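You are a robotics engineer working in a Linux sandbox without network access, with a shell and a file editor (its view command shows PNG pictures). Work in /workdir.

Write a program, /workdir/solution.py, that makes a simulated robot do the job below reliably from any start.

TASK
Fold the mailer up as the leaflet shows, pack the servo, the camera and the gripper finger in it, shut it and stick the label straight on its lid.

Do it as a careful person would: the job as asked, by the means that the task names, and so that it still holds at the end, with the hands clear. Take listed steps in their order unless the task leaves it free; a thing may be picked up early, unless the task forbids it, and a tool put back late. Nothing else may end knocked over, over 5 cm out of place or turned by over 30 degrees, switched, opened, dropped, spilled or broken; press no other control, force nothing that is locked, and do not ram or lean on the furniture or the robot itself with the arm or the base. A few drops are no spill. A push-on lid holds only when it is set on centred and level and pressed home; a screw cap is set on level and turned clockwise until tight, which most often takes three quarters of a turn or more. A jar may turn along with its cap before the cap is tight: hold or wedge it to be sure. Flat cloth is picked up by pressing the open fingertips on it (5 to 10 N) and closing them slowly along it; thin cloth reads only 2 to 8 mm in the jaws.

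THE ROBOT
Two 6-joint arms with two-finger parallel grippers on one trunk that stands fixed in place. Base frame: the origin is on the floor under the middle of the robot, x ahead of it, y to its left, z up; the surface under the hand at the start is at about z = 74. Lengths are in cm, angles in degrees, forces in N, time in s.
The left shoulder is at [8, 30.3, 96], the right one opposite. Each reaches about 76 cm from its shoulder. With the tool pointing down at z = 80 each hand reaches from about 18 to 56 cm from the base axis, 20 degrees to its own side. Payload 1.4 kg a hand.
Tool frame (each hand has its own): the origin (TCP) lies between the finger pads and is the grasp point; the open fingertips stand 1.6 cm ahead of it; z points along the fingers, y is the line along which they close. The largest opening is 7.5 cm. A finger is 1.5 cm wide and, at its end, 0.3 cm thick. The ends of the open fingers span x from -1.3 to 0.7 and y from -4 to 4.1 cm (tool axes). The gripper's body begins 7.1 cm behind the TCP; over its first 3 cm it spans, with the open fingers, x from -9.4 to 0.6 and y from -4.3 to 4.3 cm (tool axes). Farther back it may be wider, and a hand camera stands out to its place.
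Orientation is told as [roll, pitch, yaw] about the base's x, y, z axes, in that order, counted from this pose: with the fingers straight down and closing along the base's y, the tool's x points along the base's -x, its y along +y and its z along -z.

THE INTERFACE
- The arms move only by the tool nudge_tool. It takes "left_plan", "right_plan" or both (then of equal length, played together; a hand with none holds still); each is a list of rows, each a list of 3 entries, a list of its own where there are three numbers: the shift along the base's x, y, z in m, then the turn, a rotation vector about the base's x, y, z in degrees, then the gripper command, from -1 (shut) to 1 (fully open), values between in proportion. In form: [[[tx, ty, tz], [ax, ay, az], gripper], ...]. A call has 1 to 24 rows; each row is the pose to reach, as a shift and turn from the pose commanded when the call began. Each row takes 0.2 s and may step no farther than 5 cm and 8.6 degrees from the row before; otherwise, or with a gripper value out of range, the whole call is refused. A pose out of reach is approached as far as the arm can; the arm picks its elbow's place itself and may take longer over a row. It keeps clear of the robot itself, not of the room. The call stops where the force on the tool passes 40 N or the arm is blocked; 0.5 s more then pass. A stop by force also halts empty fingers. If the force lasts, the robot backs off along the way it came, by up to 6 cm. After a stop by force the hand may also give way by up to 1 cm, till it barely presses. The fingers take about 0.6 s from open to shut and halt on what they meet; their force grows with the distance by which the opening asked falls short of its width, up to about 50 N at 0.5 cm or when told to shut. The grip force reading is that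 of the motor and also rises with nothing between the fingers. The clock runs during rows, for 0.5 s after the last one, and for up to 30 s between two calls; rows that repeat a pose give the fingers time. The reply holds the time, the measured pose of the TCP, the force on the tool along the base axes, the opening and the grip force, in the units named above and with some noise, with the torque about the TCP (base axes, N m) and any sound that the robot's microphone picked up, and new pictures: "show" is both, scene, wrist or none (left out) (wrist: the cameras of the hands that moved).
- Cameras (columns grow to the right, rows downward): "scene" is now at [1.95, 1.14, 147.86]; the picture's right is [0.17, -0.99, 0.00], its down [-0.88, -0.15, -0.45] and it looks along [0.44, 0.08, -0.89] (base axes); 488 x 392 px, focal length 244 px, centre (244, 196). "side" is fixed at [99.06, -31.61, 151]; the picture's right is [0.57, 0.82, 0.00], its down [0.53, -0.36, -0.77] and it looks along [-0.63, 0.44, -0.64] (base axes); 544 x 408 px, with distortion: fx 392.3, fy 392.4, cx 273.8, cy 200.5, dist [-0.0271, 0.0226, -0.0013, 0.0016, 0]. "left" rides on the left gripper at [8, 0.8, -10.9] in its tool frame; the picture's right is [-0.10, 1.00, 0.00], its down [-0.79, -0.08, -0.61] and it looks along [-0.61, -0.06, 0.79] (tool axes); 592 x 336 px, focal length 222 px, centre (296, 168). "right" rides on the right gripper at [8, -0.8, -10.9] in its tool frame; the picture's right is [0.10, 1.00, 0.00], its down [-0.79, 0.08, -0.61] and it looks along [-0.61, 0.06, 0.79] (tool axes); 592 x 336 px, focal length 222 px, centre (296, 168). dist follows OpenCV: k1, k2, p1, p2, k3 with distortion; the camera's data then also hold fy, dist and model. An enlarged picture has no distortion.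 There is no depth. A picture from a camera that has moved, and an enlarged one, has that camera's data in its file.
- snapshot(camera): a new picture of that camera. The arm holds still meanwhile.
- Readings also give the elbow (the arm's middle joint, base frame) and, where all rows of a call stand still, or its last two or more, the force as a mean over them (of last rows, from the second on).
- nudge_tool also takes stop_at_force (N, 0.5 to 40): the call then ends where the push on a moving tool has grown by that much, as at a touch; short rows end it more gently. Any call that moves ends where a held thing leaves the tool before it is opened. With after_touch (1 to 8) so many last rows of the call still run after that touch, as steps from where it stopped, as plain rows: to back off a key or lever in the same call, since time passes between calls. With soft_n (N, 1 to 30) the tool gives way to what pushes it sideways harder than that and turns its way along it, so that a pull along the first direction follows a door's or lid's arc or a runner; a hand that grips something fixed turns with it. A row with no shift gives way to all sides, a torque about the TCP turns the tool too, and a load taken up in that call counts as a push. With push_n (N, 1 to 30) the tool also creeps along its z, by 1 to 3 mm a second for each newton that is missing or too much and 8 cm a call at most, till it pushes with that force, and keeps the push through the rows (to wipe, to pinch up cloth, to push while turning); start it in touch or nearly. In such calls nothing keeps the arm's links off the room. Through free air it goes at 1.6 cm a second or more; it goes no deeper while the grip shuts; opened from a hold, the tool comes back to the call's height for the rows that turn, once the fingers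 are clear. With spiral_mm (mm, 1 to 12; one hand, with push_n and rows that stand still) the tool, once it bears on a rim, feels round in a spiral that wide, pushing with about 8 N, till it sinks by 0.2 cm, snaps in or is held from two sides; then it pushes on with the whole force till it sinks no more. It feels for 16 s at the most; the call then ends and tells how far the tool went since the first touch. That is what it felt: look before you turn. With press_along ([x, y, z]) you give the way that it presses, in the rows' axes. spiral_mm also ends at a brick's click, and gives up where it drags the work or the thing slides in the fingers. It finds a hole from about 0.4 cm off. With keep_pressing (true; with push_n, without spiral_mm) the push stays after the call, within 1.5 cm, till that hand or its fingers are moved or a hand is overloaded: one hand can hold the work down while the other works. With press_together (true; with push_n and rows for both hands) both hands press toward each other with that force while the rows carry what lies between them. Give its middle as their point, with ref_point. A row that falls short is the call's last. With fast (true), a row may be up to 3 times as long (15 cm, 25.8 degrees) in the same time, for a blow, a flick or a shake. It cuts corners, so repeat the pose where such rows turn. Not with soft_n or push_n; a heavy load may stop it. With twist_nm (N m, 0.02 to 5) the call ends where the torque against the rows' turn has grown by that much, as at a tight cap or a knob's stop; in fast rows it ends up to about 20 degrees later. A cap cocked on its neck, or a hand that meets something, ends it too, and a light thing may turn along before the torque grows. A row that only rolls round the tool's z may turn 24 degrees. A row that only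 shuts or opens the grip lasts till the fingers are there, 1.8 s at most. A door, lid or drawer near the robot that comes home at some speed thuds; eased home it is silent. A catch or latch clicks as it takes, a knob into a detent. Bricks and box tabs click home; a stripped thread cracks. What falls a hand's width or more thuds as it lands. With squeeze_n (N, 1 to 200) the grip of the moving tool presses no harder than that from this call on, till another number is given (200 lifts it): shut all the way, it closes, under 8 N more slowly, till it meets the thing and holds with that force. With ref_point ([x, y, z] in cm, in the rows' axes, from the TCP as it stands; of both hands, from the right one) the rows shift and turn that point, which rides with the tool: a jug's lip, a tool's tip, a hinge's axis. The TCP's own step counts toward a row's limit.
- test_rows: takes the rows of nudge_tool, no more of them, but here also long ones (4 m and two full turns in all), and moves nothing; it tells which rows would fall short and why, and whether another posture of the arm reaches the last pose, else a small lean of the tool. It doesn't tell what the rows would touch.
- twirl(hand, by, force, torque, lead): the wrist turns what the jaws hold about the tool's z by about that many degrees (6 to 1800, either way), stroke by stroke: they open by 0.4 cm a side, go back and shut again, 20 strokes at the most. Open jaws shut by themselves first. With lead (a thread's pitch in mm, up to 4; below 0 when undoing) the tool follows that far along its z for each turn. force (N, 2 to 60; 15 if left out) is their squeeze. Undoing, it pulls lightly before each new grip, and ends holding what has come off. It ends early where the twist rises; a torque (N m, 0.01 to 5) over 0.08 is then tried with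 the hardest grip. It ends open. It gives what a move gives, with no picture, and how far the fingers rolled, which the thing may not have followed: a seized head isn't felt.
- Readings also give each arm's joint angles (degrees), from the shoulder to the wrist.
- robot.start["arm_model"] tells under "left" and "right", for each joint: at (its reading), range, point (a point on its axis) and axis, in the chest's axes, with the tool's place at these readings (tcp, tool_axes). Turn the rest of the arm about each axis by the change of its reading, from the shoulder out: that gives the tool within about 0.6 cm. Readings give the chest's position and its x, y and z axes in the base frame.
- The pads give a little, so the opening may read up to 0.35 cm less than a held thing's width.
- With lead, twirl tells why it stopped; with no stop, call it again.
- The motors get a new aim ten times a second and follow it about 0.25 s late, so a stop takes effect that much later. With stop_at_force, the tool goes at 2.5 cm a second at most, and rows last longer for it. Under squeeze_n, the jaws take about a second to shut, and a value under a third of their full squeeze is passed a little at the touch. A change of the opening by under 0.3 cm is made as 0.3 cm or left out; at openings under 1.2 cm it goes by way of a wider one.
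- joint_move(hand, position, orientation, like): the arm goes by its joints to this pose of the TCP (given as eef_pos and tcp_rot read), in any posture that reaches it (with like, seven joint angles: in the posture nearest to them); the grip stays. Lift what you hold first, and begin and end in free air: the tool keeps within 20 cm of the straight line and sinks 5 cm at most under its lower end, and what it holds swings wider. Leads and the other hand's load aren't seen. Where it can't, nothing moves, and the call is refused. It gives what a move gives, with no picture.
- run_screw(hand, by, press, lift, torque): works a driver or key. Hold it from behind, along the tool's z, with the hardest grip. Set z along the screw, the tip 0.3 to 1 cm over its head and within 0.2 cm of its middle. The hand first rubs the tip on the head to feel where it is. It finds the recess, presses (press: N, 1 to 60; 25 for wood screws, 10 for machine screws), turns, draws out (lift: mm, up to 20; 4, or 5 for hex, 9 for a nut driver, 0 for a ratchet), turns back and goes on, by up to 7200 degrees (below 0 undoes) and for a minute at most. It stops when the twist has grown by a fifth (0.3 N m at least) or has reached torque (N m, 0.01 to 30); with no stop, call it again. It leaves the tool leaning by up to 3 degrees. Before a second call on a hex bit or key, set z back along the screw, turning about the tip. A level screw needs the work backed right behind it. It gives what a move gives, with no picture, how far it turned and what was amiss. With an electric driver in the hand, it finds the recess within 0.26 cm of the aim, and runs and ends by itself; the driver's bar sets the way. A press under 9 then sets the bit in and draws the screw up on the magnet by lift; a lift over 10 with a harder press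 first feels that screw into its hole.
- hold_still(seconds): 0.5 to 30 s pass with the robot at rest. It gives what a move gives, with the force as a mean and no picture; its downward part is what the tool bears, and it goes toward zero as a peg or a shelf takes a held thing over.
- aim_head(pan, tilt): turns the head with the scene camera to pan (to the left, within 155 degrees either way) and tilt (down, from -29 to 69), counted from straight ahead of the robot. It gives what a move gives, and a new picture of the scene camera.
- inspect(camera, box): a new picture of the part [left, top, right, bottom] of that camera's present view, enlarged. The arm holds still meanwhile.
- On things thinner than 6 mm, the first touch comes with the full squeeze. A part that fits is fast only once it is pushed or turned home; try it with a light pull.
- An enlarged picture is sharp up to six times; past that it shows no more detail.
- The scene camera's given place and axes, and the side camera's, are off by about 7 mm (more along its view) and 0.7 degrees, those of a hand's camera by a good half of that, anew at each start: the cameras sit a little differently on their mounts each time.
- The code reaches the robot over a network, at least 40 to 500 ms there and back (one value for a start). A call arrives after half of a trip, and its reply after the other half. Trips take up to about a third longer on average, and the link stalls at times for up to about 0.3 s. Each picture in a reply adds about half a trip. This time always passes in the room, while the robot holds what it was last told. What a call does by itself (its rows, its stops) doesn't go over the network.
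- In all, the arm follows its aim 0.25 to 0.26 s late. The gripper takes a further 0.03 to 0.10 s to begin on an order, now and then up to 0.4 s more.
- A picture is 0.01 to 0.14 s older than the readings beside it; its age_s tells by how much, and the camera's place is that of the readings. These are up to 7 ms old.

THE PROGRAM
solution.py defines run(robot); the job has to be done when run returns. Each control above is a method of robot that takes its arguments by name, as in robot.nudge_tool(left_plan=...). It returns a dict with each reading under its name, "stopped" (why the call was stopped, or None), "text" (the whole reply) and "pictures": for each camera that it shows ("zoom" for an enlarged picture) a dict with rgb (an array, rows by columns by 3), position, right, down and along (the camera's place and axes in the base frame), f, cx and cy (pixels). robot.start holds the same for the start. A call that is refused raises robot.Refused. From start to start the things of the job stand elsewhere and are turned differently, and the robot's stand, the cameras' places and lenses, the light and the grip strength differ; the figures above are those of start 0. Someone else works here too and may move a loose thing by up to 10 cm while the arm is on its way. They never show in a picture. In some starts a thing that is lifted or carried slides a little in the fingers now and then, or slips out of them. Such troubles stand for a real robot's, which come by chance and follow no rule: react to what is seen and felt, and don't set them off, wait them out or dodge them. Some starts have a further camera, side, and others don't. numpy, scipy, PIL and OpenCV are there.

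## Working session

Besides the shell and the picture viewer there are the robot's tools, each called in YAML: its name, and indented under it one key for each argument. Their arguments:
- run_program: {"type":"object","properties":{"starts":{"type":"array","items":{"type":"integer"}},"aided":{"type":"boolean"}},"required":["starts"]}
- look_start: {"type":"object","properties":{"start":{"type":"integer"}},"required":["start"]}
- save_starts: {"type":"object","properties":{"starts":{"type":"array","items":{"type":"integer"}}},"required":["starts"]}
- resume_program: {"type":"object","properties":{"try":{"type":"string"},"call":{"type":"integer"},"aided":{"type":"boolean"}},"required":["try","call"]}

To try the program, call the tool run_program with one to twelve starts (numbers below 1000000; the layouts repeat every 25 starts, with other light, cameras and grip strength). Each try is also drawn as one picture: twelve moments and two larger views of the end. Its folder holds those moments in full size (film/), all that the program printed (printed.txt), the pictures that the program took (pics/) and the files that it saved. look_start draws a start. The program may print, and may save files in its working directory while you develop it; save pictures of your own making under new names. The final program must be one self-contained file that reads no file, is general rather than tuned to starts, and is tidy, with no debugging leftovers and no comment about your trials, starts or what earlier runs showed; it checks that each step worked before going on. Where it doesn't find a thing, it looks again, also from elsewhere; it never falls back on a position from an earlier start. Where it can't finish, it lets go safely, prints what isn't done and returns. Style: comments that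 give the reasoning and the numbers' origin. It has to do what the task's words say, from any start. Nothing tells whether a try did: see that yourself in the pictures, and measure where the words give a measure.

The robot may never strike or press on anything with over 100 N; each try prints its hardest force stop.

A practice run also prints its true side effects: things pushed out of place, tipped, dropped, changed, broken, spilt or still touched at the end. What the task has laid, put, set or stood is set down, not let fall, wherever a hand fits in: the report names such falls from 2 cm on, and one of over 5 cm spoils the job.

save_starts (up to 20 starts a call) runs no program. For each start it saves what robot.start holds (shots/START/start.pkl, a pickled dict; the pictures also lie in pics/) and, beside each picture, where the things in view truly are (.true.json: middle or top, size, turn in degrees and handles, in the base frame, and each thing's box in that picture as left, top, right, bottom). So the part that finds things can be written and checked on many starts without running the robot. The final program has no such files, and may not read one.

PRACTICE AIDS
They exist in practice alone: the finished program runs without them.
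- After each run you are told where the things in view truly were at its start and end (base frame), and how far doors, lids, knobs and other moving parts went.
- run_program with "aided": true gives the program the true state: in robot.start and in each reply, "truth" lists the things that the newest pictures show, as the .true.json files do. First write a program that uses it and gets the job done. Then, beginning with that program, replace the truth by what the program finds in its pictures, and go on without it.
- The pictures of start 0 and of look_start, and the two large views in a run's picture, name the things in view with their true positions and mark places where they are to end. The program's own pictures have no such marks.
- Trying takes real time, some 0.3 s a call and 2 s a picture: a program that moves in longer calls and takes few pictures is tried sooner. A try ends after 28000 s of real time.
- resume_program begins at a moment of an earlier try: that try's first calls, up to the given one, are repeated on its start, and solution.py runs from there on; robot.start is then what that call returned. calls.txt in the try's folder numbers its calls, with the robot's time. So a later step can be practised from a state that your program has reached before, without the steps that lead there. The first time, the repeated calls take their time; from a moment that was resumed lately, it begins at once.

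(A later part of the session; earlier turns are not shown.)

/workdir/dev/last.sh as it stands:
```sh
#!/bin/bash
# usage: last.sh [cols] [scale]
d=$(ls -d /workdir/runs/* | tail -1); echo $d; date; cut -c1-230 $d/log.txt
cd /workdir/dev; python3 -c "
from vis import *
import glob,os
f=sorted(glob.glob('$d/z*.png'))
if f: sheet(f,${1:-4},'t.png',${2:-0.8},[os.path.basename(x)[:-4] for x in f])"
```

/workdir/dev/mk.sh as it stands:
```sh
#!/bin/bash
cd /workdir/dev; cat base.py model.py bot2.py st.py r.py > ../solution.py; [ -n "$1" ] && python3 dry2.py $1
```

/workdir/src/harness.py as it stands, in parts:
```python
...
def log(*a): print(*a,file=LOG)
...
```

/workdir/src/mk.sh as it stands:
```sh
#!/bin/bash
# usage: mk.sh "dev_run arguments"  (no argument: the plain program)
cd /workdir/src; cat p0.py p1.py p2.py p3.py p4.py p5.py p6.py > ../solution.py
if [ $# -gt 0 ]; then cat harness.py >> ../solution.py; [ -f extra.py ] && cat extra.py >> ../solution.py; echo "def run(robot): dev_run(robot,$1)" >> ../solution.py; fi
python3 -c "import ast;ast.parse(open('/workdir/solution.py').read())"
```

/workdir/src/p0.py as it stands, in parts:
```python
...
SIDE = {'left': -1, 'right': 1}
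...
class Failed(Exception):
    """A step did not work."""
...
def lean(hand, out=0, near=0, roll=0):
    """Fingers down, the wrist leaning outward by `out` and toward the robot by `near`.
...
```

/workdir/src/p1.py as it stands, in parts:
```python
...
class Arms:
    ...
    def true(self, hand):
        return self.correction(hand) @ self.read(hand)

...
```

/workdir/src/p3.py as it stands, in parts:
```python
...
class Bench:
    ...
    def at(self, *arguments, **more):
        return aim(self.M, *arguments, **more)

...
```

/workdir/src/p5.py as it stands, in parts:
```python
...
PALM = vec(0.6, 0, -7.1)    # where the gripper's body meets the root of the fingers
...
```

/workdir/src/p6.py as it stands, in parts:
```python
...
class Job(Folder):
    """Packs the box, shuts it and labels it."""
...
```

```bash
cd /workdir/src; cat p5.py
```

```text
# ---------------------------------------------------------------- folding

# A crease springs back to a little over half of the angle that it was bent by, and takes
# 2 to 4 N at a panel's edge. The pushes below are these forces along the panel's arc.
PALM = vec(0.6, 0, -7.1)    # where the gripper's body meets the root of the fingers


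def each(part, value):
    return {f'{h} {part}': value for h in HANDS}


class Folder(Dragger):
    """Folds the blank into an open box."""

    def pinch(self, hand, goal, least=0.1):
        """Shuts the fingers and checks that there is card between them; card reads 0.2."""
        self.go(**{hand: goal}, hold=2)
        self.check_grip(hand, least)

    def check_grip(self, hand, least=0.1):
        if self.arms.gap(hand) < least:
            raise Failed(f'the {hand} hand has no card between its fingers')

    def check_bent(self, least, *names):
        for name in names:
            if self.folds[name] < least:
                raise Failed(f'the {name} stands at only {self.folds[name]:.0f} degrees')

    def check_follows(self, *hands, most=2.2):
        for hand in hands:
            if norm(self.arms.miss(hand)) > most:
                raise Failed(f'the {hand} hand is held up')

    def side_of_finger(self, hand, u, v, z, push=(0, 0), gap=2, out=8):
        """The inner finger's tip at u to this hand's side, pushing (inward, upward)."""
        s, R = SIDE[hand], lean(hand, out)
        return self.at([s * u, v, z], R, gap, [-s * push[0], 0, push[1]], vec(0, s * np.sign(R[0, 1]) * gap / 2, 1.6))

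    def bend_inner_walls(self):
        """Squeezes the blank between its two ends, so that friction lifts them, and bends them to 43 degrees.

        No finger gets under flat card. While both ends are held the blank is set on its place.
        """
        def edge(h, u, z, push=(0, 0)):
            return self.side_of_finger(h, u, 0, z, push)

        def arc(angle):
            across = min(3.5, angle / 8)
            push = 11 * cos(angle) + across * sin(angle), -11 * sin(angle) + across * cos(angle)
            return 17 + 6.6 * cos(angle), 6.8 * sin(angle), push

        loose = each('inner', (0, 60))
        self.approach(lambda: {h: [edge(h, 25.4, 12), edge(h, 25.4, 3)] for h in HANDS}, loose, step=4.5)
        if min(self.folds[name] for name in loose) < 8:
            self.both(edge, [(25.4, 1.2)])
            self.both(edge, [(25.4, 0, (0, -2.5))], step=0.4)
            self.both(edge, [(23.9, 0, (2, -2.5)), (23.6, 0, (11, -2))], step=0.5, ramp=1.5)
            self.both(edge, map(arc, range(3, 22, 3)), step=0.5)
            self.M = self.work
            self.both(edge, [arc(21)], step=1, swing=2)
            self.both(edge, map(arc, (24, 27, 30, 34, 38, 42, 46, 50)), step=0.5)
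            self.both(edge, [(22.3, 4.6, (2, 0)), (25.4, 4)], step=1)
        # Squeezed in a row, one wall bends more than the other: pushed from behind, both come out alike.
        self.both(edge, [(25.4, 0.4), (23.6, 0.5, (1.5, 0)), (22.6, 2.4, (2.5, 0.5)), (20.6, 3.8, (3, 0.5)),
                         (18.2, 4.4, (3, 0))], step=1, hold=1)
        self.both(edge, [(20.5, 4.4, (1.5, 0)), (23, 4), (25, 5)], step=1.5)
        self.folds.update(each('inner', 43))
        self.both(edge, [(25, 10)])
        self.look(loose)
        self.check_bent(32, *loose)

    def fold_back_ears(self):
        """Lifts both back ears by friction, then gets under them and lays them over on the back wall."""
        def edge(h, u, z, push=(0, 0), gap=2, out=8):
            return self.side_of_finger(h, u, 9, z, push, gap, out)

        def arc(angle):
            push = np.interp(angle, [0, 15, 25, 40], [7.5, 7.5, 5.5, 3.5]), np.interp(angle, [0, 6, 30], [-1, 0.3, 0.5])
            return 9.49 + 5.6 * cos(angle), 5.8 * sin(angle), push

        def behind(angle, push):
            return (9.49 + 4.3 * cos(angle) + 0.5 * sin(angle), 0.14 + 4.3 * sin(angle) - 0.5 * cos(angle),
                    (push * sin(angle), push * cos(angle)), 0, np.interp(angle, [45, 110], [8, 20]))

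        loose = each('back ear', (0, 110))
        self.approach(lambda: {h: [edge(h, 17, 11)] for h in HANDS}, loose)
        if min(self.folds[name] for name in loose) < 70:
            self.both(edge, [(16.6, 1.2)])
            self.both(edge, [(16.6, 0, (0, -2.5))], step=0.4)
            self.both(edge, [(15.3, 0, (2, -2.5)), (15.1, 0, (7.5, -2))], step=0.5, ramp=1.5)
            self.both(edge, map(arc, (3, 6, 9, 12, 15, 18, 21, 25, 30, 35, 40)), step=0.5)
            self.both(edge, [(15, 3.5, (0.5, 0)), (17, 3)], step=1)
            self.both(edge, [(16.5, 3, (0, 0), 0), (16.3, 0.3, (0, 0), 0)], step=1.5)
            self.both(edge, [(15, 0.4, (1.5, 0), 0), (14.4, 1.3, (2, 0.3), 0), (13.3, 2.4, (1.8, 0.5), 0),
                             (11.8, 3.6, (1.8, 0.4), 0)], step=0.7)
            self.both(edge, [behind(a, 2 + (a - 90) / 160) for a in (90, 110, 130, 150, 162, 172)], step=1, hold=2)
            self.both(edge, [behind(a, f) for a, f in ((160, 2), (140, 1.3), (120, 0.7), (100, 0), (80, 0))]
                      + [(13, 11, (0, 0), 0), (20, 12, (0, 0), 0)], step=2)
            self.folds.update(each('back ear', 90))
            self.look(loose)
        self.check_bent(70, *loose)

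    def raise_front_wall(self):
        """The left hand presses the floor down; the right one lifts the front wall and bends it far over."""
        def holder(z=CARD, push=(0, 0, 0)):
            return self.at([-2.5, 3, z], lean('left', 30), 0, push)

        def edge(v, z, push=(0, 0), gap=2):
            R = lean('right', 0, 7, 90)
            return self.at([2.2, v, z], R, gap, [0, *push], vec(0, -np.sign(R[1, 1]) * gap / 2, 1.6))

        def arc(angle):
            return edge(-6.15 - 6.65 * cos(angle), 6.8 * sin(angle),
                        (np.interp(angle, [0, 15, 25], [14, 14, 11]), np.interp(angle, [0, 10, 20], [-1, 0.5, 1])))

        def behind(angle, push):
            normal = vec(0, sin(angle), cos(angle))
            point = vec(np.interp(angle, [60, 110], [2.2, 4.5]), -6.15 - 5.6 * cos(angle), 0.14 + 5.6 * sin(angle))
            R = lean('right', np.interp(angle, [60, 110], [0, 25]), np.interp(angle, [60, 150], [7, 3]), 90)
            return self.at(point - 0.45 * normal, R, 0, push * normal)

        def against(path, **how):
            """The holder leans against most of the push, or its soft arm would give way."""
            self.go(right=path, left=[holder().but(push=-20 * Z - 0.8 * a.push * [1, 1, 0]) for a in path], **how)

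        loose = {'front': (0, 90)}
        self.approach(lambda: dict(left=[holder(10)], right=[edge(-13, 12)]), loose)
        if self.folds['front'] < 60:
            self.go(left=holder(1.5), right=[edge(-14.2, 8), edge(-14.2, 1.2)])
            self.go(left=[holder(CARD, -2 * Z), holder(CARD, -20 * Z)], right=edge(-14.2, 0, (0, -2.5)), step=0.5, ramp=3)
            if self.folds['front'] < 15:
                against([edge(-13, 0, (2, -2.5)), edge(-12.8, 0, (14, -2))], step=0.5, ramp=1.5)
                against([arc(a) for a in range(3, 25, 3)], step=0.5)
                against([edge(-12.8, 2.2, (1, 0)), edge(-14.2, 2)], step=1, ramp=3)
            # The wall now stands a centimetre off the table, and the fingers take it lower down.
            against([edge(-13.8, 2, gap=0), edge(-13.7, 0, (0, -1), 0)], step=1)
            against([edge(-13, 0, (3, -1), 0), edge(-12.7, 0.9, (5, 0.5), 0), edge(-11.7, 2.5, (4.5, 1.5), 0),
                     edge(-10.4, 3.8, (4, 1.5), 0)], step=0.7)
            against([behind(a, np.interp(a, [65, 135, 150], [3.3, 4.5, 9])) for a in (65, 90, 115, 135, 148)],
                    step=1.2, hold=2)
            against([behind(a, f) for a, f in ((135, 3), (110, 1.5), (85, 0), (65, 0))], step=2)
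            self.folds['front'] = 78
        self.go(right=self.at([9, -10, 12], lean('right', 20, 5, 90), 0), left=[holder(), holder(10)], ramp=5)
        self.look(loose)
        self.check_bent(60, 'front')
        self.folds['front'] = 78

    def fold_front_ear(self, hand):
        """The other hand holds the front wall while this one swings its ear round against it."""
        other, s, name = OTHER[hand], SIDE[hand], f'{hand} front ear'
        tilt = 90 - 79

        def clamp(gap, push=(0, 0, 0)):
            point = vec(-s * 6, -6.15 - 5.3 * sin(tilt), 0.14 + 5.3 * cos(tilt))
            return self.at(point, lean(other, 22, tilt, 90), gap, push, TCP)

        def behind(angle, push=0, off=0.9):
            wall = self.M @ about(vec(0, -6.15, 0.14), U, tilt)
            along, normal = vec(s * cos(angle), sin(angle), 0), vec(-s * sin(angle), cos(angle), 0)
            R = lean(hand, np.interp(angle, [0, 90, 170], [32, 30, 20]), np.interp(angle, [0, 90, 160], [0, -5, -10]),
                     np.interp(angle, [60, 140], [90, 0]))
            return aim(wall, vec(s * 9.49, -6.15, 3.6) + 4 * along - off * normal, R, 0, push * normal)

        def against(path, **how):
            self.go(**{hand: path, other: [clamp(0).but(push=-13 * Z - 0.8 * a.push * [1, 1, 0]) for a in path]}, **how)

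        self.approach(lambda: {other: [clamp(4.5).but(back=7)], hand: [behind(-3, off=2.2).but(back=10)]})
        self.go(**{other: clamp(4.5)})
        self.pinch(other, clamp(0))
        # Meanwhile the box goes back to where the hands reach all of it, with 4 cm of table before it.
        self.M = flat(max(38.5, self.edge + 10.2), self.work[1, 3], -90)
        self.go(**{other: clamp(0), hand: behind(-3, off=2.2).but(back=10)}, step=1.2, swing=2, hold=1)
        self.go(**{other: clamp(0, -13 * Z)}, ramp=3, trim=0.6)
        self.look()
        against([behind(-3, off=2.2).but(back=7), behind(-3, off=2.2)])
        against([behind(a, np.interp(a, [-3, 12, 170], [0, 2, 2.5])) for a in range(0, 169, 12)], step=1.5, hold=2)
        self.check_follows(hand)
        against([behind(a, f) for a, f in ((165, 2), (150, 1.5), (135, 1), (120, 0.6), (105, 0), (90, 0))], step=2)
        self.folds[name] = 92
        self.go(**{hand: [behind(90, off=1.4), behind(90, off=1.4).but(back=9)], other: clamp(0)}, ramp=4)
        self.go(**{other: clamp(2.5)}, hold=1)
        self.go(**{other: clamp(2.5).but(back=7)})

    def back_ear(self, hand, wall, attitude, gap, push=0):
        """Astride a back ear, with the back wall at the angle `wall`; at attitude 90 along the wall's normal."""
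        frame = self.M @ about(vec(0, 6.15, 0.14), U, wall)
        return aim(frame, [SIDE[hand] * 9.45, 9.5, 4.3], lean(hand, 0, attitude - 90), gap, tip=TCP).but(push=-push * Z)

    def raise_back_wall(self):
        """Raises the back wall by its ears, the right hand halfway and the left one fully; the left holds on."""
        def take(hand, wall, attitude):
            self.go(**{hand: self.back_ear(hand, wall, attitude, 3.5)})
            self.pinch(hand, self.back_ear(hand, wall, attitude, 0))

        def hover(hand, wall, attitude):
            return self.back_ear(hand, wall, attitude + 8, 3.5).but(back=5)

        aside = {h: self.at([SIDE[h] * 19, -3, 14], lean(h, 15, 15), 3.5) for h in HANDS}
        self.go(**aside, step=4)
        self.look({'back': (0, 70)})
        if self.folds['back'] < 25:
            start, half = self.folds['back'], 42
            # Farther from the robot, the hand must lean to reach.
            attitude = 90 + np.clip(2.5 * (self.M[0, 3] - 39) + 0.6 * self.M[1, 3], 0, 14)
            self.approach(lambda: dict(right=hover('right', start, attitude)))
            take('right', start, attitude)
            self.go(right=[self.back_ear('right', a, attitude, 0, 4) for a in np.linspace(start, half, 6)[1:]], step=1.5)
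            self.folds['back'] = half
            self.go(left=hover('left', half, 47))
            take('left', half, 47)
            self.go(right=self.back_ear('right', half, attitude, 3), left=self.back_ear('left', half, 47, 0, 4), hold=1)
            self.go(right=[self.back_ear('right', half, 70, 3.5).but(back=6), aside['right']])
        else:
            half = self.folds['back']
            self.go(left=hover('left', half, 47))
            take('left', half, 47)
        self.go(left=[self.back_ear('left', a, 47, 0, 5) for a in np.linspace(half, 92, 6)[1:]], step=1.5)
        self.go(left=self.back_ear('left', 92, 47, 0, 12), ramp=3)
        self.folds['back'] = 90
        self.check_grip('left')

    def raise_side_wall(self, hand):
        """Pulls an outer wall up by its inner wall; let go, it rests at about 40 degrees."""
        s = SIDE[hand]

        def inner(wall, slope, gap, push=0, beyond=0):
            radius = 3.9 + beyond
            R = lean(hand, 90 - slope)
            R = turn(R[:, 1] * np.sign(R[0, 1]), 30) @ R
            point = s * (9.83 + 7.4 * cos(wall) + radius * cos(slope)), -1.5, 0.15 + 7.4 * sin(wall) + radius * sin(slope)
            return self.at(point, R, gap, [-s * push * sin(wall), 0, push * cos(wall)])

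        # The lower finger comes down 2 cm beyond the inner wall's edge, and then goes under it.
        outward = s * self.M[:3, 0]
        self.approach(lambda: {hand: inner(0, 65, 5, beyond=7).but(2.5 * outward)}, {f'{hand} wall': (0, 50)})
        if self.folds[f'{hand} wall'] < 22:
            self.go(**{hand: [inner(0, 60, 5).but(3 * outward), inner(0, 58, 5, beyond=-0.8)]}, step=2)
            self.pinch(hand, inner(0, 62, 0, beyond=-0.5))
            self.go(**{hand: [inner(w, a, 0, 2.5, -0.5) for w, a in ((20, 70), (45, 82), (62, 92), (76, 100))]},
                    step=1.5, hold=2)
            self.check_grip(hand)
            self.go(**{hand: inner(48, 85, 0)}, step=1.5)
            self.go(**{hand: inner(48, 85, 3)})
            self.folds.update({f'{hand} wall': 38, f'{hand} inner': 39})
        self.go(**{hand: inner(48, 85, 3, beyond=5)})

    def roll_inner_wall(self, hand):
        """One finger pushes the outer wall up while the other rolls the inner wall over the ears."""
        s = SIDE[hand]

        def tips(inside, outside, push=(0, 0), v=2.8, near=45):
            span, middle = np.subtract(outside, inside), np.add(outside, inside) / 2
            R = lean(hand, -heading(span))
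            R = turn(R[:, 1] * np.sign(R[0, 1]), near) @ R
            return self.at([s * middle[0], v, middle[1]], R, min(7.5, norm(span)), [-s * push[0], 0, push[1]])

        def rolled(angle, outside, push):
            return tips((9.5 + 4.3 * cos(angle) + 0.2 * sin(angle), 6.9 + 4.3 * sin(angle) - 0.2 * cos(angle)),
                        outside, push)

        self.go(**{hand: [tips((19.5, 16), (22, 15.5), v=1, near=35), tips((19.5, 8), (22, 7.3))]})
        self.go(**{hand: [tips((15.5, 8.3), (20.5, 6), (0.5, 0)), tips((12, 9.1), (17.2, 5.5), (1.3, 0))]}, step=1.5)
        self.folds.update({f'{hand} wall': 80, f'{hand} inner': 60})
        self.go(**{hand: tips((9, 9.4), (14.2, 5.7), (2, -0.5))}, step=1.5)
        self.go(**{hand: tips((6.8, 9.2), (11.6, 5.4), (2.5, -1))}, step=1.5)
        for waypoint in ((160, (10.4, 4.6), (3, -2)), (180, (10, 4.2), (3, -3)), (200, (10, 3.8), (3, -3)),
                         (220, (10, 3.3), (3, -3)), (240, (10, 3), (2.5, -4)), (255, (10, 2.8), (2, -4))):
            self.go(**{hand: rolled(*waypoint)}, step=1, hold=1)
            self.check_follows(hand)
        self.folds.update({f'{hand} wall': 90, f'{hand} rim': 90, f'{hand} inner': 90})

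    def seat_inner_wall(self, hand):
        """The palm presses the wall's top down, with the fingers shut on it, till the tabs click home."""
        s = SIDE[hand]

        def palm(z, gap, push, near=54):
            return self.at([s * 9.5, -3.2, z], lean(hand, 0, near), gap, [-s, 0, -push], PALM)

        self.arms.heard = ''
        self.go(**{hand: palm(7.3, 1.7, 10, 52)}, step=0.5, hold=1)
        for _ in range(4):
            # A firm squeeze levers the ears down; a light one then keeps the tabs over their slots.
            self.go(**{hand: palm(7.3, 0, 10)}, hold=4, ramp=5, options=dict(squeeze_n=25))
            for push in (20, 28):
                if 'click' not in self.arms.heard:
                    self.go(**{hand: palm(7.1, 0, push)}, hold=5, ramp=3, options=dict(squeeze_n=8))
            # With the fingers loose, the inner wall slides down between them.
            self.go(**{hand: palm(7.1, 1.5, 28)}, hold=8, ramp=3)
            if 'click' in self.arms.heard:
                break
        self.go(**{hand: palm(7.5, 2.5, 0)}, ramp=5, options=dict(squeeze_n=200))
        if 'click' not in self.arms.heard:
            raise Failed(f'the {hand} wall\'s tabs did not click home')

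    def side_wall(self, hand, gap, push=0, z=4.5, v=-1):
        return self.at([SIDE[hand] * 9.5, v, z], lean(hand, 0, 25), gap, [0, 0, -push], TCP)

    def change_holder(self):
        """The right hand takes over holding the box, by the wall that it has just locked."""
        self.go(right=self.side_wall('right', 2.5))
        self.pinch('right', self.side_wall('right', 0), 0.6)
        self.go(right=self.side_wall('right', 0, 10), left=self.back_ear('left', 92, 47, 0), ramp=4)
        self.go(left=self.back_ear('left', 92, 47, 2.5), hold=1)
        self.go(left=[self.arms.aim['left'].but(shift=6.5 * Z), self.at([-20, -3, 14], lean('left', 15, 25), 3.5)])

    def hold_right_wall(self):
        if self.arms.aim['right'].gap > 0:
            self.approach(lambda: dict(right=self.side_wall('right', 3.5, z=11, v=-4)))
            self.go(right=self.side_wall('right', 3.5))
            self.pinch('right', self.side_wall('right', 0), 0.6)
            self.go(right=self.side_wall('right', 0, 10), ramp=4)

    def slide_box(self):
        """The lid is shut best a little farther from the robot, so both hands slide the box there."""
        self.go(left=self.side_wall('left', 2.5), right=self.side_wall('right', 0), ramp=4)
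        self.pinch('left', self.side_wall('left', 0), 0.6)
        self.M = flat(44, np.clip(self.M[1, 3], -1, 2), -90)
        self.both(self.side_wall, [(0,)], step=1.2, swing=2)
        self.both(self.side_wall, [(0,)], trim=0.8, hold=1)
        self.both(self.side_wall, [(3,)], hold=1)
        self.both(self.side_wall, [(3, 0, 12, -4.5)])
```

```bash
cd /workdir/src; cat p0.py p1.py
```

```text
"""Folds a mailer, packs three spares in it, shuts it and labels its lid.

Lengths are in cm, angles in degrees and forces in N. Most poses are given in the mailer's
frame: u to its right, v to its back (toward the lid), z up from the table.
"""
import copy
import itertools
from functools import partial

import cv2
import numpy as np
from scipy.ndimage import map_coordinates
from scipy.optimize import least_squares
from scipy.spatial.distance import cdist
from scipy.spatial.transform import Rotation

HANDS = ('left', 'right')
SIDE = {'left': -1, 'right': 1}
OTHER = {'left': 'right', 'right': 'left'}
U, V, Z = np.eye(3)
TABLE = 74.0


class Failed(Exception):
    """A step did not work."""


class Dropped(Failed):
    """What a hand carried has left its fingers."""


# ---------------------------------------------------------------- geometry

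def vec(*values):
    return np.array(values, float)


def norm(v):
    return float(np.linalg.norm(v))


def unit(v):
    return np.asarray(v, float) / norm(v)


def sin(angle):
    return np.sin(np.radians(angle))


def cos(angle):
    return np.cos(np.radians(angle))


def heading(v):
    return float(np.degrees(np.arctan2(v[1], v[0])))


def wrap(angle, period=360):
    return (angle + period / 2) % period - period / 2


def from_rotvec(v):
    return cv2.Rodrigues(np.radians(np.asarray(v, float)))[0]


def rotvec(R):
    return np.degrees(Rotation.from_matrix(R).as_rotvec())


def turn(axis, angle):
    return from_rotvec(unit(axis) * angle)


def pose(p, R=np.eye(3)):
    T = np.eye(4)
    T[:3, :3], T[:3, 3] = R, p
    return T


def flat(x, y, yaw, z=TABLE):
    return pose([x, y, z], turn(Z, yaw))


def place(T):
    """x, y and yaw of a frame that lies flat."""
    return vec(T[0, 3], T[1, 3], heading(T[:, 0]))


def inv(T):
    return pose(-T[:3, :3].T @ T[:3, 3], T[:3, :3].T)


def apply(T, p):
    return np.asarray(p, float) @ T[:3, :3].T + T[:3, 3]


def about(point, axis, angle):
    R = turn(axis, angle)
    return pose(point - R @ point, R)


def apart(A, B):
    """The distance and the angle between two poses."""
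    return norm(A[:3, 3] - B[:3, 3]), norm(rotvec(A[:3, :3] @ B[:3, :3].T))


def between(A, B, share):
    return pose(A[:3, 3] + share * (B[:3, 3] - A[:3, 3]),
                from_rotvec(share * rotvec(B[:3, :3] @ A[:3, :3].T)) @ A[:3, :3])


def tool(z, x):
    """The tool's axes, given the way that the fingers point and the camera's side."""
    z = unit(z)
    x = unit(x - z * (x @ z))
    return np.c_[x, np.cross(z, x), z]


def lean(hand, out=0, near=0, roll=0):
    """Fingers down, the wrist leaning outward by `out` and toward the robot by `near`.

    At roll 0 the hand's camera is on the robot's side and the jaws close along u;
    at roll 90 the camera is on the outer side and they close along v.
    """
    s = SIDE[hand]
    return turn(U, near) @ turn(V, s * out) @ turn(Z, s * roll) @ tool(-Z, -V)


# ---------------------------------------------------------------- arms

TIP = vec(0, 0, 1.6)    # between the fingertips, in the tool's frame
TCP = vec(0, 0, 0)
# The joints are springs with friction: their stiffness (N m/rad) and how far they trail
# a command (degrees), from how the readings follow the commands.
STIFFNESS = vec(80, 80, 80, 10, 10, 10)
TRAIL = vec(0.21, 0.65, 0.42, 0.3, 0.38, 0.36)
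JOINTS = [0, 1, 3, 4, 5, 6]    # the third reading belongs to no joint
# Each joint keeps this far from its ends, and the elbow from being stretched straight.
RESERVE = np.array([(4, -4), (4, -4), (20, -4), (4, -4), (4, -4), (4, -4)])
MOST_LAG = 8.3    # the robot takes an arm for blocked when a large joint lags by 10 degrees


class Chain:
    """One arm's kinematics, from robot.start['arm_model']."""

    def __init__(self, model, chest):
        self.at = np.array(model['at'])[JOINTS]
        self.range = np.array(model['range'])[JOINTS]
        self.point = np.array(model['point'])[JOINTS] + chest
        self.axis = np.array([unit(model['axis'][i]) for i in JOINTS])
        u, _, vt = np.linalg.svd(np.array(model['tool_axes']).T)
        self.tool = pose(np.array(model['tcp']) + chest, u @ vt)

    def bent(self, offset, base):
        """The same arm with `offset` added to its joints' readings and its foot moved by `base`."""
        chain = copy.copy(self)
        chain.at, chain.tool = self.at - offset, base @ self.tool
        chain.point, chain.axis = apply(base, self.point), self.axis @ base[:3, :3].T
        return chain

    def links(self, q):
        """The tool's pose, and a point on each joint's axis with its direction."""
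        T = np.eye(4)
        points, axes = np.empty((6, 3)), np.empty((6, 3))
        for i in range(6):
            points[i], axes[i] = apply(T, self.point[i]), T[:3, :3] @ self.axis[i]
            R = from_rotvec(self.axis[i] * (q[i] - self.at[i]))
            T = T @ pose(self.point[i] - R @ self.point[i], R)
        return T @ self.tool, points, axes

    def forward(self, q):
        return self.links(q)[0]

    def solve(self, T, q, rounds=40, tip=TCP, lever=15):
        """Damped least squares from q on, with a turn counted as the shift that it gives at `lever`.

        Also tells whether T is reached, to 1 mm.
        """
        low, high = (self.range + RESERVE).T
        q = np.clip(q, low, high)
        for _ in range(rounds):
            now, points, axes = self.links(q)
            swing = cv2.Rodrigues(T[:3, :3] @ now[:3, :3].T)[0].ravel()
            error = np.r_[apply(T, tip) - apply(now, tip), lever * swing]
            J = np.c_[np.cross(axes, apply(now, tip) - points), lever * axes].T
            for _ in range(3):
                step = np.degrees(np.linalg.solve(J.T @ J + 0.5 * np.eye(6), J.T @ error))
                stuck = (q <= low) & (step < 0) | (q >= high) & (step > 0)
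                if not stuck.any():
                    break
                J[:, stuck] = 0
            q = np.clip(q + step * 25 / max(25, np.abs(step).max()), low, high)
            if np.abs(step).max() < 0.02:
                break
        return q, norm(error) < 0.1

    def nearest(self, T, q, tip):
        """Joint angles for T; at the end of its reach the tool leans about `tip` as little as it must."""
        q, reached = self.solve(T, q, tip=tip)
        if not reached:
            q = self.solve(T, q, tip=tip, lever=1.5)[0]
            off, angle = apart(self.forward(q) @ pose(tip), T @ pose(tip))
            if off > 0.3 or angle > 22:
                raise Failed('a pose is out of reach')
        return q


class Aim:
    """Where a tool is truly to be, its opening, and the push that it is to give at `tip`."""

    def __init__(self, T, gap, push=(0, 0, 0), tip=TIP):
        self.T, self.gap, self.push, self.tip = T, gap, np.array(push, float), tip

    def but(self, shift=(0, 0, 0), back=0, gap=None, push=None):
        """The same aim, shifted in the base frame or drawn back along the fingers."""
        return Aim(pose(shift - back * self.T[:3, 2]) @ self.T, self.gap if gap is None else gap,
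                   self.push if push is None else push, self.tip)


def aim(frame, point, R, gap, push=(0, 0, 0), tip=TIP):
    """The aim that puts the tool's point `tip` at `point`, all given in `frame`."""
    return Aim(frame @ pose(np.array(point, float) - R @ tip, R), gap, frame[:3, :3] @ push, tip)


class Arms:
    """Turns true poses and pushes into rows for nudge_tool."""

    def __init__(self, robot):
        self.robot, self.reply = robot, robot.start
        chest = np.array(robot.start['chest position'])
        self.model = {h: Chain(robot.start['arm_model'][h], chest) for h in HANDS}
        self.chain = dict(self.model)                   # the arms as they truly are
        self.trail = {h: np.zeros(6) for h in HANDS}    # -1 to 1: the way each joint last went
        self.bias = {h: np.zeros(3) for h in HANDS}
        self.sent, self.aim, self.heard = {}, {}, ''
        for h in HANDS:
            self.restart(h, self.gap(h))

    def call(self, name, **arguments):
        reply = getattr(self.robot, name)(**arguments)
        if 'left_eef_pos' in reply:
            self.reply = reply
        self.heard += ''.join(t for t in reply['text'].split('\n') if t.startswith('heard'))
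        return reply

    def gap(self, hand):
        return self.reply[hand + '_finger_gap']

    def force(self, hand):
        return np.array(self.reply[hand + '_ft_force'])

    def angles(self, hand):
        return np.array(self.reply[hand + '_joint angles'])[JOINTS]

    def read(self, hand):
        R = Rotation.from_euler('xyz', self.reply[hand + '_tcp_rot'], degrees=True).as_matrix()
        return pose(self.reply[hand + '_eef_pos'], R @ np.diag([-1, 1, -1]))

    def correction(self, hand):
        """Takes a pose that rides on the hand from where it is read to where it truly is."""
        q = self.angles(hand)
        return self.chain[hand].forward(q) @ inv(self.model[hand].forward(q))

    def true(self, hand):
        return self.correction(hand) @ self.read(hand)

    def miss(self, hand):
        """By how much the working point of the tool is off its aim."""
        wanted = self.aim[hand]
        return apply(self.true(hand), wanted.tip) - apply(wanted.T, wanted.tip)

    def restart(self, hand, gap):
        """After a stop the next rows count from where the hand stands."""
        self.sent[hand], self.aim[hand] = self.read(hand), Aim(self.true(hand), gap)

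    def command(self, hand, wanted, q0, trail):
        """The pose to ask for: ahead of the aim by what the push and the friction take."""
        chain = self.chain[hand]
        q = chain.nearest(pose(self.bias[hand]) @ wanted.T, q0, wanted.tip)
        now, points, axes = chain.links(q)
        torque = np.cross(axes, apply(now, wanted.tip) - points) @ wanted.push / 100
        lag = np.degrees(torque / STIFFNESS)
        lag *= MOST_LAG / max(MOST_LAG, *np.abs(lag[:3]))
        trail = np.clip(trail + (q - q0) / 0.25, -1, 1)
        return self.model[hand].forward(np.clip(q + lag + TRAIL * trail, *(chain.range + RESERVE / 2).T)), q, trail

    def plan(self, paths, step, swing, ramp):
        """Rows (command, aim, trail) by hand; the hands pass their waypoints together."""
        last, trail = dict(self.aim), dict(self.trail)
        q = {h: self.chain[h].solve(last[h].T, self.angles(h), tip=last[h].tip, lever=1.5)[0] for h in paths}
        rows = {h: [] for h in paths}
        for i in range(max(map(len, paths.values()))):
            goals = {h: path[min(i, len(path) - 1)] for h, path in paths.items()}
            count = 1
            for h, goal in goals.items():
                way = max(np.divide(apart(goal.T, last[h].T), (step, swing)))
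                load = norm(goal.push - last[h].push) / ramp
                count = max(count, int(np.ceil(max(load, way + load * (0.3 if way > 1 else 1)) - 1e-6)))
            for h, goal in goals.items():
                for share in np.arange(1, count + 1) / count:
                    mid = Aim(between(last[h].T, goal.T, share), goal.gap,
                              last[h].push + share * (goal.push - last[h].push), goal.tip)
                    asked, q[h], trail[h] = self.command(h, mid, q[h], trail[h])
                    rows[h].append((asked, mid, trail[h]))
                last[h] = goal
        return rows

    def shorten(self, rows):
        """Halves the rows that pass nudge_tool's limits of 5 cm and 8.6 degrees."""
        i = 0
        while i < len(next(iter(rows.values()))):
            before = {h: r[i - 1][0] if i else self.sent[h] for h, r in rows.items()}
            if any(max(np.divide(apart(r[i][0], before[h]), (4.8, 8.4))) > 1 for h, r in rows.items()):
                for h, r in rows.items():
                    r.insert(i, (between(before[h], r[i][0], 0.5),) + r[i][1:])
            else:
                i += 1

    def row(self, hand, asked, gap):
        sent = self.sent[hand]
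        return [((asked[:3, 3] - sent[:3, 3]) / 100).tolist(),
                rotvec(asked[:3, :3] @ sent[:3, :3].T).tolist(), float(np.clip(gap / 3.75 - 1, -1, 1))]

    def go(self, step=3.0, swing=7.0, ramp=2.0, hold=0, trim=0, carrying=False, options=None, **paths):
        """Moves the hands through their aims.

        step, swing and ramp bound the shift, the turn and the change of push from row to row;
        `hold` more rows stand still at the end; `trim` is the share of the present miss
        that is made up for on top of the last call's share.
        """
        paths = {h: p if isinstance(p, list) else [p] for h, p in paths.items()}
        for h in paths:
            self.bias[h] = np.clip(self.bias[h] - trim * self.miss(h), -1.5, 1.5) if trim else np.zeros(3)
        rows = self.plan(paths, step, swing, ramp)
        rows = {h: r + [r[-1]] * hold for h, r in rows.items()}
        for _ in range(40):
            self.shorten(rows)
            plans = {h + '_plan': [self.row(h, asked, mid.gap) for asked, mid, _ in r[:24]]
                     for h, r in rows.items()}
            reply = self.call('nudge_tool', **plans, **(options or {}))
            stop = reply['stopped'] or ('out of reach' if 'out of reach' in reply['text'] else '')
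            if 'held thing left' in stop and not carrying:
                # Card that slides from between the fingers ends a call too: go on from that row.
                rows = {h: r[int(stop.split('row ')[1].split()[0]) - 1:] for h, r in rows.items()}
                count = len(next(iter(rows.values())))
                for h in HANDS:
                    rows.setdefault(h, [(self.sent[h], self.aim[h], self.trail[h])] * count)
                    self.sent[h] = self.read(h)
                continue
            if stop:
                for h in rows if 'out of reach' in stop else HANDS:
                    self.restart(h, self.aim[h].gap)
                raise (Dropped if 'held thing left' in stop else Failed)(f'a move ended early: {stop}')
            for h, r in rows.items():
                self.sent[h], self.aim[h], self.trail[h] = r[:24][-1]
            for h in rows:
                # So far from its command a hand bears 12 N or more, unless the robot has backed it off.
                if apart(self.sent[h], self.read(h))[0] > 7 and norm(self.force(h)) < 6:
                    self.restart(h, self.aim[h].gap)
                    raise Failed(f'the {h} hand was overloaded')
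            rows = {h: r[24:] for h, r in rows.items()}
            if not any(rows.values()):
                return reply
        raise Failed('a move was stopped again and again')

    def by_joints(self, hand, goal, like=None):
        """Waypoints that turn all joints evenly, which passes the wrist's straight pose well."""
        chain = self.chain[hand]
        q0 = chain.solve(self.aim[hand].T, self.angles(hand))[0]
        q1 = chain.nearest(goal.T, q0 if like is None else like, goal.tip)
        count = int(np.abs(q1 - q0).max() / 6) + 1
        return [Aim(chain.forward(q0 + (q1 - q0) * i / count), goal.gap, tip=goal.tip)
                for i in range(1, count)] + [goal]
```

```bash
cd /workdir/src; cat p3.py; cat last.sh; ./last.sh 1 30
```

```text
# ---------------------------------------------------------------- looking and keeping clear

ROOM = Chart((0, -80), (100, 80), 0.5)
AHEAD = flat(39, 0, -90)     # the mailer's frame when it lies straight before the robot
PLATE = 15.5                 # the robot's own base plate reaches this far ahead, and this high
TALL = 40


def hand_points(gap):
    """Points on a hand's fingers, body, camera and wrist, in the tool's frame."""
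    points = [(x, s * (gap / 2 + np.interp(z, [-7.1, 1.6], [1.8, 0.3])), z)
              for s in (-1, 1) for z in np.arange(1.6, -7.1, -1)
              for x in np.linspace(np.interp(z, [-4.5, -3.4, 1.6], [-9.4, -5, -0.6]), 0.65, 5)]
    points += itertools.product(np.linspace(-9.4, 0.6, 5), (-4.3, 0, 4.3), (-7.1, -10.1))
    points += itertools.product((6.3, 10.3), (-2.9, 2.9), (-10.5, -14.5))
    points += itertools.product((-7.9, -0.9), (-3.5, 3.5), (-15, -20))
    return np.array(points)


def footprint(frame, outlines, margin=0):
    """The cells of ROOM under outlines that are given in `frame`."""
    image = np.zeros(ROOM.shape, np.uint8)
    for outline in outlines:
        paint(image, ROOM.pixel(apply(frame, raised(outline, 0))))
    return grown(image, round(margin / ROOM.cell)) > 0


class Bench:
    """The robot at its table: where things are, and where a hand may go."""

    def __init__(self, robot):
        self.arms = Arms(robot)
        self.mount = {camera: np.eye(4) for camera in HANDS + ('scene',)}
        self.overview = None             # the scene camera's last whole picture
        self.M, self.folds = None, {}    # the mailer's frame and how far its creases are bent
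        self.spares = {}                 # the frames of the spares
        self.label = None                # the label's frame on its feeder
        self.edge = None                 # x of the table's front edge
        self.fixtures = np.zeros(ROOM.shape)

    def at(self, *arguments, **more):
        return aim(self.M, *arguments, **more)

    def go(self, **paths):
        return self.arms.go(**paths)

    def both(self, make, waypoints, **how):
        waypoints = list(waypoints)
        return self.go(**{h: [make(h, *w) for w in waypoints] for h in HANDS}, **how)

    def park(self, *hands, gap=0):
        """Out of the scene camera's sight of the table."""
        self.go(**{h: aim(AHEAD, [SIDE[h] * 38, -14, 26], lean(h, 0, 8, 10), gap) for h in hands or HANDS},
                step=4.5, swing=8)

    def view(self, camera, picture):
        view = View(picture)
        view.T = view.given @ self.mount[camera]
        if camera in HANDS:
            view.T = self.arms.correction(camera) @ view.T
        return view

    def snap(self, camera):
        return self.view(camera, self.arms.call('snapshot', camera=camera)['pictures'][camera])

    def turn_head(self, pan, tilt):
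        self.overview = self.view('scene', self.arms.call('aim_head', pan=pan, tilt=tilt)['pictures']['scene'])

    def zoom(self, points, margin):
        """An enlarged picture of the scene camera with `margin` cm around these points."""
        view, points = self.overview, np.atleast_2d(points)
        pixels = view.project(points, view.given @ self.mount['scene'])
        size = np.array(view.red.shape[::-1])
        spare = margin * view.f / norm(points.mean(0) - view.T[:3, 3])
        low, high = pixels.min(0) - spare, pixels.max(0) + spare
        span = size * np.clip(((high - low) / size).max(), 1 / 6, 1)
        corner = np.clip((low + high - span) / 2, 0, size - span)
        box_in_view = np.r_[corner, corner + span].astype(int).tolist()
        return self.view('scene', self.arms.call('inspect', camera='scene', box=box_in_view)['pictures']['zoom'])

    def mailer_view(self):
        return self.zoom(carried(folded(self.M, self.folds), EDGE_PANEL, EDGE_POINT), 7)

    def look(self, loose=None, hands=()):
        """Measures the mailer's place and the creases in `loose` (name: lowest, highest angle).

        Tells whether the mailer lies elsewhere than was thought.
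        """
        loose = loose or {}
        views = [self.mailer_view()] + [self.snap(h) for h in hands]
        seeds = [self.M]
        score, rough = spot_mailer(views[0], self.M, self.folds, range(-32, 33, 4), 13)
        if score > 0.5 and max(np.divide(apart(rough, self.M), (1.2, 5))) > 1:
            seeds.append(rough)
        fits = [fit_mailer(views[:1], M, likeliest_folds(views, M, self.folds, loose), loose) for M in seeds]
        M, folds, count = max(fits, key=lambda fit: fit[2])
        moved = count >= 20 and max(np.divide(apart(M, self.M), (0.7, 3))) > 1
        if count >= 20:
            self.M, self.folds = M, folds
        return moved

    def approach(self, make, loose=None, **how):
        """Goes to the hovering aims that `make` gives, and follows if the mailer was moved meanwhile."""
        for _ in range(3):
            self.go(**make(), **how)
            if not self.look(loose):
                return

    def find_blank(self):
        """Looks for the flat blank, turning the head if it is not in plain sight."""
        for pan, tilt in ((0, 62), (-20, 58), (20, 58)):
            self.turn_head(pan, tilt)
            score, self.M = spot_mailer(self.overview, flat(45, 0, 0), {}, range(0, 360, 4), 35)
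            if score > 1:
                view = self.mailer_view()
                self.M, _, count = fit_mailer([view], self.M, {}, reaches=(16, 8, 4, 2.5))
                if count >= 40:
                    return view
        raise Failed('the mailer is not to be seen')

    def calibrate(self):
        """Learns where hands and cameras truly are from pictures of the flat blank."""
        # Five poses near those of the work that differ in every joint: u, v, z, out, near, roll.
        poses = ((20, -6, 16, 0, 0, 25), (18, 0, 13, 14, 0, 90), (23, 6, 19, -8, 15, 105),
                 (15, -3, 14, 25, 28, 35), (23, 0, 20, -8, 0, 60))
        self.park(gap=7.5)
        self.find_blank()
        # The hands keep to the blank's side of the table, but clear of the leaflet and the feeder.
        station = flat(39, np.clip(self.M[1, 3], -4, 4), -90)
        shots = []
        for u, v, z, *attitude in poses:
            reply = self.go(**{h: aim(station, [SIDE[h] * u, v, z], lean(h, *attitude), 7.5) for h in HANDS},
                            step=4.5, swing=8, hold=1, options=dict(show='wrist'))
            shots += [(h, self.arms.angles(h), self.arms.read(h), self.arms.gap(h), View(reply['pictures'][h]))
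                      for h in HANDS]
        before = self.M
        self.park()
        scene = self.find_blank()
        if max(np.divide(apart(before, self.M), (0.4, 1.5))) > 1:
            raise Failed('the mailer was moved while the cameras measured it')
        chains, mount, M, counts = fit_robot(self.arms.model, scene, shots, self.M)
        if min(sum(counts[1::2]), sum(counts[2::2])) < 150:
            raise Failed('the hands\' cameras do not agree on the mailer\'s outline')
        self.arms.chain, self.mount, self.M = chains, mount, flat(*place(M))
        self.overview.T = self.overview.given @ mount['scene']
        for h in HANDS:
            self.arms.aim[h] = Aim(self.arms.true(h), 0)

    def find_spare(self, name, around=None):
        """Looks for a spare with the scene camera, then with the left hand's from several places."""
        areas = [(around - 14, around + 14)] if around is not None else []
        areas += [(vec(16, y - 32), vec(68, y + 32)) for y in (31, -10)]
        found = []
        for low, high in areas:
            found.append(spot_spare(self.zoom(raised([low, high], TABLE), 0), name, low, high))
            if found[-1][0] > SURE:
                break
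        for y in (40, 15, -10) if max(score for score, _ in found) <= SURE else ():
            self.go(left=aim(flat(42, y, -90), [0, 0, 27], lean('left', 0, -8), 0), step=4.5, swing=8)
            found.append(spot_spare(self.snap('left'), name, (16, y - 25), (68, y + 25)))
            if found[-1][0] > SURE:
                break
        score, frame = max(found, key=lambda f: f[0])
        if score < LIKELY:
            raise Failed(f'the {name} is not to be seen')
        self.spares[name] = frame

    def find_label(self):
        for attempt in range(3):
            score, frame = spot_label(self.snap('scene'), (15, -70), (80, 20))
            if score > 1.3:
                self.label, share = fit_label(self.zoom(frame[:3, 3], 10), frame, 0.003)
                if share > 0.5:
                    return
            self.park('right')
            self.turn_head(-12 * (attempt + 1), 62)
        raise Failed('the label is not to be seen')

    def survey(self):
        """Finds the spares, the label, the table's front edge and all that stands fixed on it."""
        view = self.overview
        colour = view.from_above(ROOM)
        table = cv2.morphologyEx(colour['table'].astype(np.uint8), cv2.MORPH_OPEN, np.ones((5, 5)))
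        self.edge = np.percentile([row.argmax() for row in table if row.any()], 30) * ROOM.cell
        other = ~colour['table'] & ~footprint(self.M, OUTLINES, 1.5)
        for name in SPARES:
            self.find_spare(name)
            other &= ~footprint(self.spares[name], [disc(0, 0, 6.5)])
        self.find_label()
        feeder = np.vstack([apply(self.label, raised(FEEDER, z)) for z in (0, TABLE - LABEL_LEVEL)])
        hidden = view.on_level(view.project(feeder), TABLE)[:, :2].astype(np.float32)
        other &= ~footprint(np.eye(4), [cv2.convexHull(hidden)[:, 0]], 2.5)
        other[:, :int((self.edge + 2) / ROOM.cell)] = False
        self.fixtures = TALL * cv2.morphologyEx(other.astype(np.uint8), cv2.MORPH_OPEN, np.ones((7, 7))).astype(float)
        self.fixtures[:, :int(PLATE / ROOM.cell)] = PLATE

    def heights(self, margin, spares=SPARES, mailer=True):
        """How high things stand over each cell of ROOM, each thing widened by `margin`."""
        heights = np.maximum(self.fixtures, (LABEL_LEVEL - TABLE) * footprint(self.label, [FEEDER, LABEL]))
        for name in spares:
            heights = np.maximum(heights, SPARE_HEIGHT * footprint(self.spares[name], SPARES[name]['outline']))
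        for T, outline in zip(folded(self.M, self.folds), OUTLINES) if mailer else ():
            top = apply(T, raised(outline, 0))[:, 2].max() - TABLE
            if top > 1:
                heights = np.maximum(heights, top * footprint(T, [outline]))
        return grown(heights, round(margin / ROOM.cell))

    def reaches(self, hand, goal):
        """Whether the arm gets there from its usual posture with 6 degrees left in each joint."""
        chain = self.arms.chain[hand]
        start = aim(AHEAD, [SIDE[hand] * 22, 0, 10], lean(hand, 0, 10), 0).T
        q = chain.at
        for share in (0, 0.35, 0.7, 1):
            q, reached = chain.solve(between(start, goal.T, share), q, 25 if share == 1 else 5)
        return reached and np.abs(q[:, None] - chain.range).min() > 6

    def fits(self, hand, goals, heights):
        """Whether the hand is clear of all things at these aims, and reaches them."""
        for goal in goals:
            points = apply(goal.T, hand_points(goal.gap))
            under = ROOM.at(heights, points)
            if (points[:, 2] - TABLE < np.where(under > 0, under + 0.3, -0.3)).any():
                return False
        return all(self.reaches(hand, goal) for goal in goals)
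#!/bin/bash
# usage: last.sh [n-th last run] [tail lines]
d=$(ls -d /workdir/runs/* | tail -${1:-1} | head -1); echo $d; date; cut -c1-210 $d/log.txt | tail -${2:-400}
cd /workdir/dev; python3 -c "
from vis import *
import glob,os
f=sorted(glob.glob('$d/z*.png'))
if f: sheet(f,min(len(f),${3:-3}),'/tmp/t.png',${4:-0.8},[os.path.basename(x)[:-4] for x in f])"
/workdir/runs/072_start9
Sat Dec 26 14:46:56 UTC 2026
=== 8,3 folding the right side call 118 t 0 14:45:10
124 _go  r[9.3,-3.0,8.6] e[-0.2,0.2,1.3] F[5,-11,22] g2.04  MAI(39.8,-1.6,0.1,-90) SER(28.5,40.4,0.9,28) CAM(27.8,25.1,0.9,112) GRI(45.3,44.8,0.9,16) LAB(33.0,-38.2,7.5,-105) Lbe=91 Rbe=92 Ri=116 Ro=90 Lfe=90 R
Traceback (most recent call last):
  File "solution.py", line 1917, in dev_run
    move()
    ~~~~^^
  File "solution.py", line 1939, in seat
    go(palm(7.3,1.7,10,52),step=0.5,hold=1)
    ~~^^^^^^^^^^^^^^^^^^^^^^^^^^^^^^^^^^^^^
  File "solution.py", line 1937, in go
    self.go(**{hand:a},**k); T=PROXY.truth; log('      ',[round(T[f'mailer {x}']['now'],1) for x in (f'{hand} wall top',f'{hand} inner wall','front wall','back wall')],self.arms.reply[hand+'_grip_force'])
                                                                ~^^^^^^^^^^^^^^^
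KeyError: 'mailer right wall top'

STATE Lbe=91 Rbe=92 Ri=116 Ro=90 Lo=1 Lfe=90 Rfe=90 Lt=1 Rw=0 B=90
```

```bash
cd /workdir/src; python3 - <<'E'
import json,glob
f=sorted(glob.glob('/workdir/shots/9/*scene*.true.json')+glob.glob('/workdir/shots/9/**/*scene*.true.json',recursive=True))[0]
for t in json.load(open(f)):
    if 'now' in t: print({k:v for k,v in t.items() if k not in ('box',)})
E
cat > extra.py <<'E'
def seat(self,hand):
    s=SIDE[hand]
    def palm(z,gap,push,near=54): return self.at([s*9.5,-3.2,z],lean(hand,0,near),gap,[-s,0,-push],PALM)
    def go(a,**k):
        try: self.go(**{hand:a},**k)
        finally:
            T=PROXY.truth; log('      ',[round(T.get(f'mailer {x}',{}).get('now',-1),1) for x in (f'{hand} wall top',f'{hand} inner wall','front wall','back wall')],self.arms.reply[hand+'_grip_force'])
    go(palm(7.3,1.7,10,52),step=0.5,hold=1)
    go(palm(7.3,0,10),hold=4,ramp=5,options=dict(squeeze_n=50))
    go(palm(7.1,0,28),hold=3,ramp=3,options=dict(squeeze_n=7))
    for i in range(3):
        go([palm(7.1,0,28,n) for n in (49,59,49,59,54)],swing=3)
    go(palm(7.1,0,33),hold=8)
    go([palm(7.1,0,33,n) for n in (49,59,49,59,54)],swing=3)
    go(palm(7.1,1.5,28),hold=8)
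    raise Failed('end')
Job.seat_inner_wall=seat
E
./mk.sh "resume=('071_start9',(8,3))"; grep -n "def lock\|def seat\|def press" ../dev/*.py | head
```

```text
../dev/st.py:124:def seat(b,h,v0):
../dev/st_old2.py:124:def seat(b,h,v0):
```

resume_program:
  try: "071_start9"
  call: 118
  aided: true

```text
start 9: the program ran to its end; ended at 250 s after 9 calls; force stops 0; side effects: spares box left back ear is still touched; spares box right side is still touched; spares box right roll is still touched; picture: runs/073_start9/film.png
truly, at the start (base frame, cm): mailer middle [41.5, -2.2, 74.1], turned -100.0 degrees; servo middle [28.5, 40.4, 74.9], turned 28.0 degrees; mailer inside top [41.9, -2.3, 74.3], turned -100.0 degrees; camera middle [27.8, 25.1, 74.9], turned 112.0 degrees; gripper finger middle [45.3, 44.8, 74.9], turned 16.0 degrees; label middle [33.0, -38.2, 81.5], turned -105.0 degrees; mailer left front ear middle [34.4, 11.6, 74.1], turned to -0.0 degrees (shut 90.0, open 0.0); label feeder middle [37.1, -39.3, 77.7], turned -105.0 degrees; mailer left inner wall middle [45.2, 18.1, 74.1], turned to 0.0 degrees (shut 90.0, open 0.0); mailer left wall top middle [44.5, 14.5, 74.1], turned to 0.0 degrees (shut 90.0, open 0.0); mailer left outer wall middle [43.9, 10.8, 74.1], turned to 0.0 degrees (shut 90.0, open 0.0); mailer front wall middle [32.1, -0.5, 74.1], turned to 0.0 degrees (shut 90.0, open 0.0); mailer left back ear middle [53.0, 8.2, 74.1], turned to 0.0 degrees (shut 90.0, open 0.0); mailer right inner wall middle [37.8, -22.5, 74.1], turned to 0.0 degrees (shut 90.0, open 0.0); mailer right wall top middle [38.5, -18.9, 74.1], turned to 0.0 degrees (shut 90.0, open 0.0); mailer back wall middle [50.9, -3.9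, 74.1], turned to -0.0 degrees (shut 90.0, open 0.0)
truly, at the end (base frame, cm): mailer middle [39.8, -1.6, 74.1], turned -90.0 degrees; servo middle [28.5, 40.4, 74.9], turned 28.0 degrees; mailer inside top [40.2, -1.6, 74.3], turned -90.0 degrees; camera middle [27.8, 25.1, 74.9], turned 112.0 degrees; gripper finger middle [45.3, 44.8, 74.9], turned 16.0 degrees; label middle [33.0, -38.2, 81.5], turned -105.0 degrees; mailer left back ear middle [43.2, 7.8, 77.4], turned to 90.7 degrees (shut 90.0, open 0.0); mailer right outer wall middle [39.8, -11.5, 77.6], turned to 90.3 degrees (shut 90.0, open 0.0); mailer left outer wall middle [39.8, 11.6, 74.2], turned to 0.7 degrees (shut 90.0, open 0.0); mailer left front ear middle [36.3, 7.8, 77.5], turned to 90.4 degrees (shut 90.0, open 0.0); mailer right front ear middle [36.3, -11.1, 77.5], turned to 90.0 degrees (shut 90.0, open 0.0); mailer left wall top middle [39.8, 15.3, 74.2], turned to 0.8 degrees (shut 90.0, open 0.0); mailer back wall middle [46.0, -1.7, 77.6], turned to 90.1 degrees (shut 90.0, open 0.0); mailer right lid wing middle [45.9, -12.9, 87.0], turned to 0.2 degrees (shut 90.0, open 0.0); mailer left inner wall middle [39.8, 18.2, 76.5], turned to 40.5 degrees (shut 90.0, open 0.0); mailer left lid wing middle [45.9, 9.6, 87.0], turned to 0.2 degrees (shut 90.0, open 0.0)
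truly, parts that move: mailer left front ear turns from 90 (shut) to 0 (open) degrees: -0 at the start, -0 to 92.1 on the way, 90.4 at the end; mailer left inner wall turns from 90 (shut) to 0 (open) degrees: 0 at the start, 0 to 40.5 on the way, 40.5 at the end; mailer left wall top turns from 90 (shut) to 0 (open) degrees: 0 at the start, 0 to 0.8 on the way, 0.8 at the end; mailer left outer wall turns from 90 (shut) to 0 (open) degrees: 0 at the start, 0 to 0.7 on the way, 0.7 at the end; mailer front wall turns from 90 (shut) to 0 (open) degrees: 0 at the start, 0 to 0 on the way, 0 at the end; mailer left back ear turns from 90 (shut) to 0 (open) degrees: 0 at the start, 0 to 91.6 on the way, 90.7 at the end; mailer right inner wall turns from 90 (shut) to 0 (open) degrees: 0 at the start, 0 to 124.1 on the way, 89.7 at the end; mailer right wall top turns from 90 (shut) to 0 (open) degrees: 0 at the start, 0 to 90.6 on the way, 90.6 at the end
STOP Failed('end')
```

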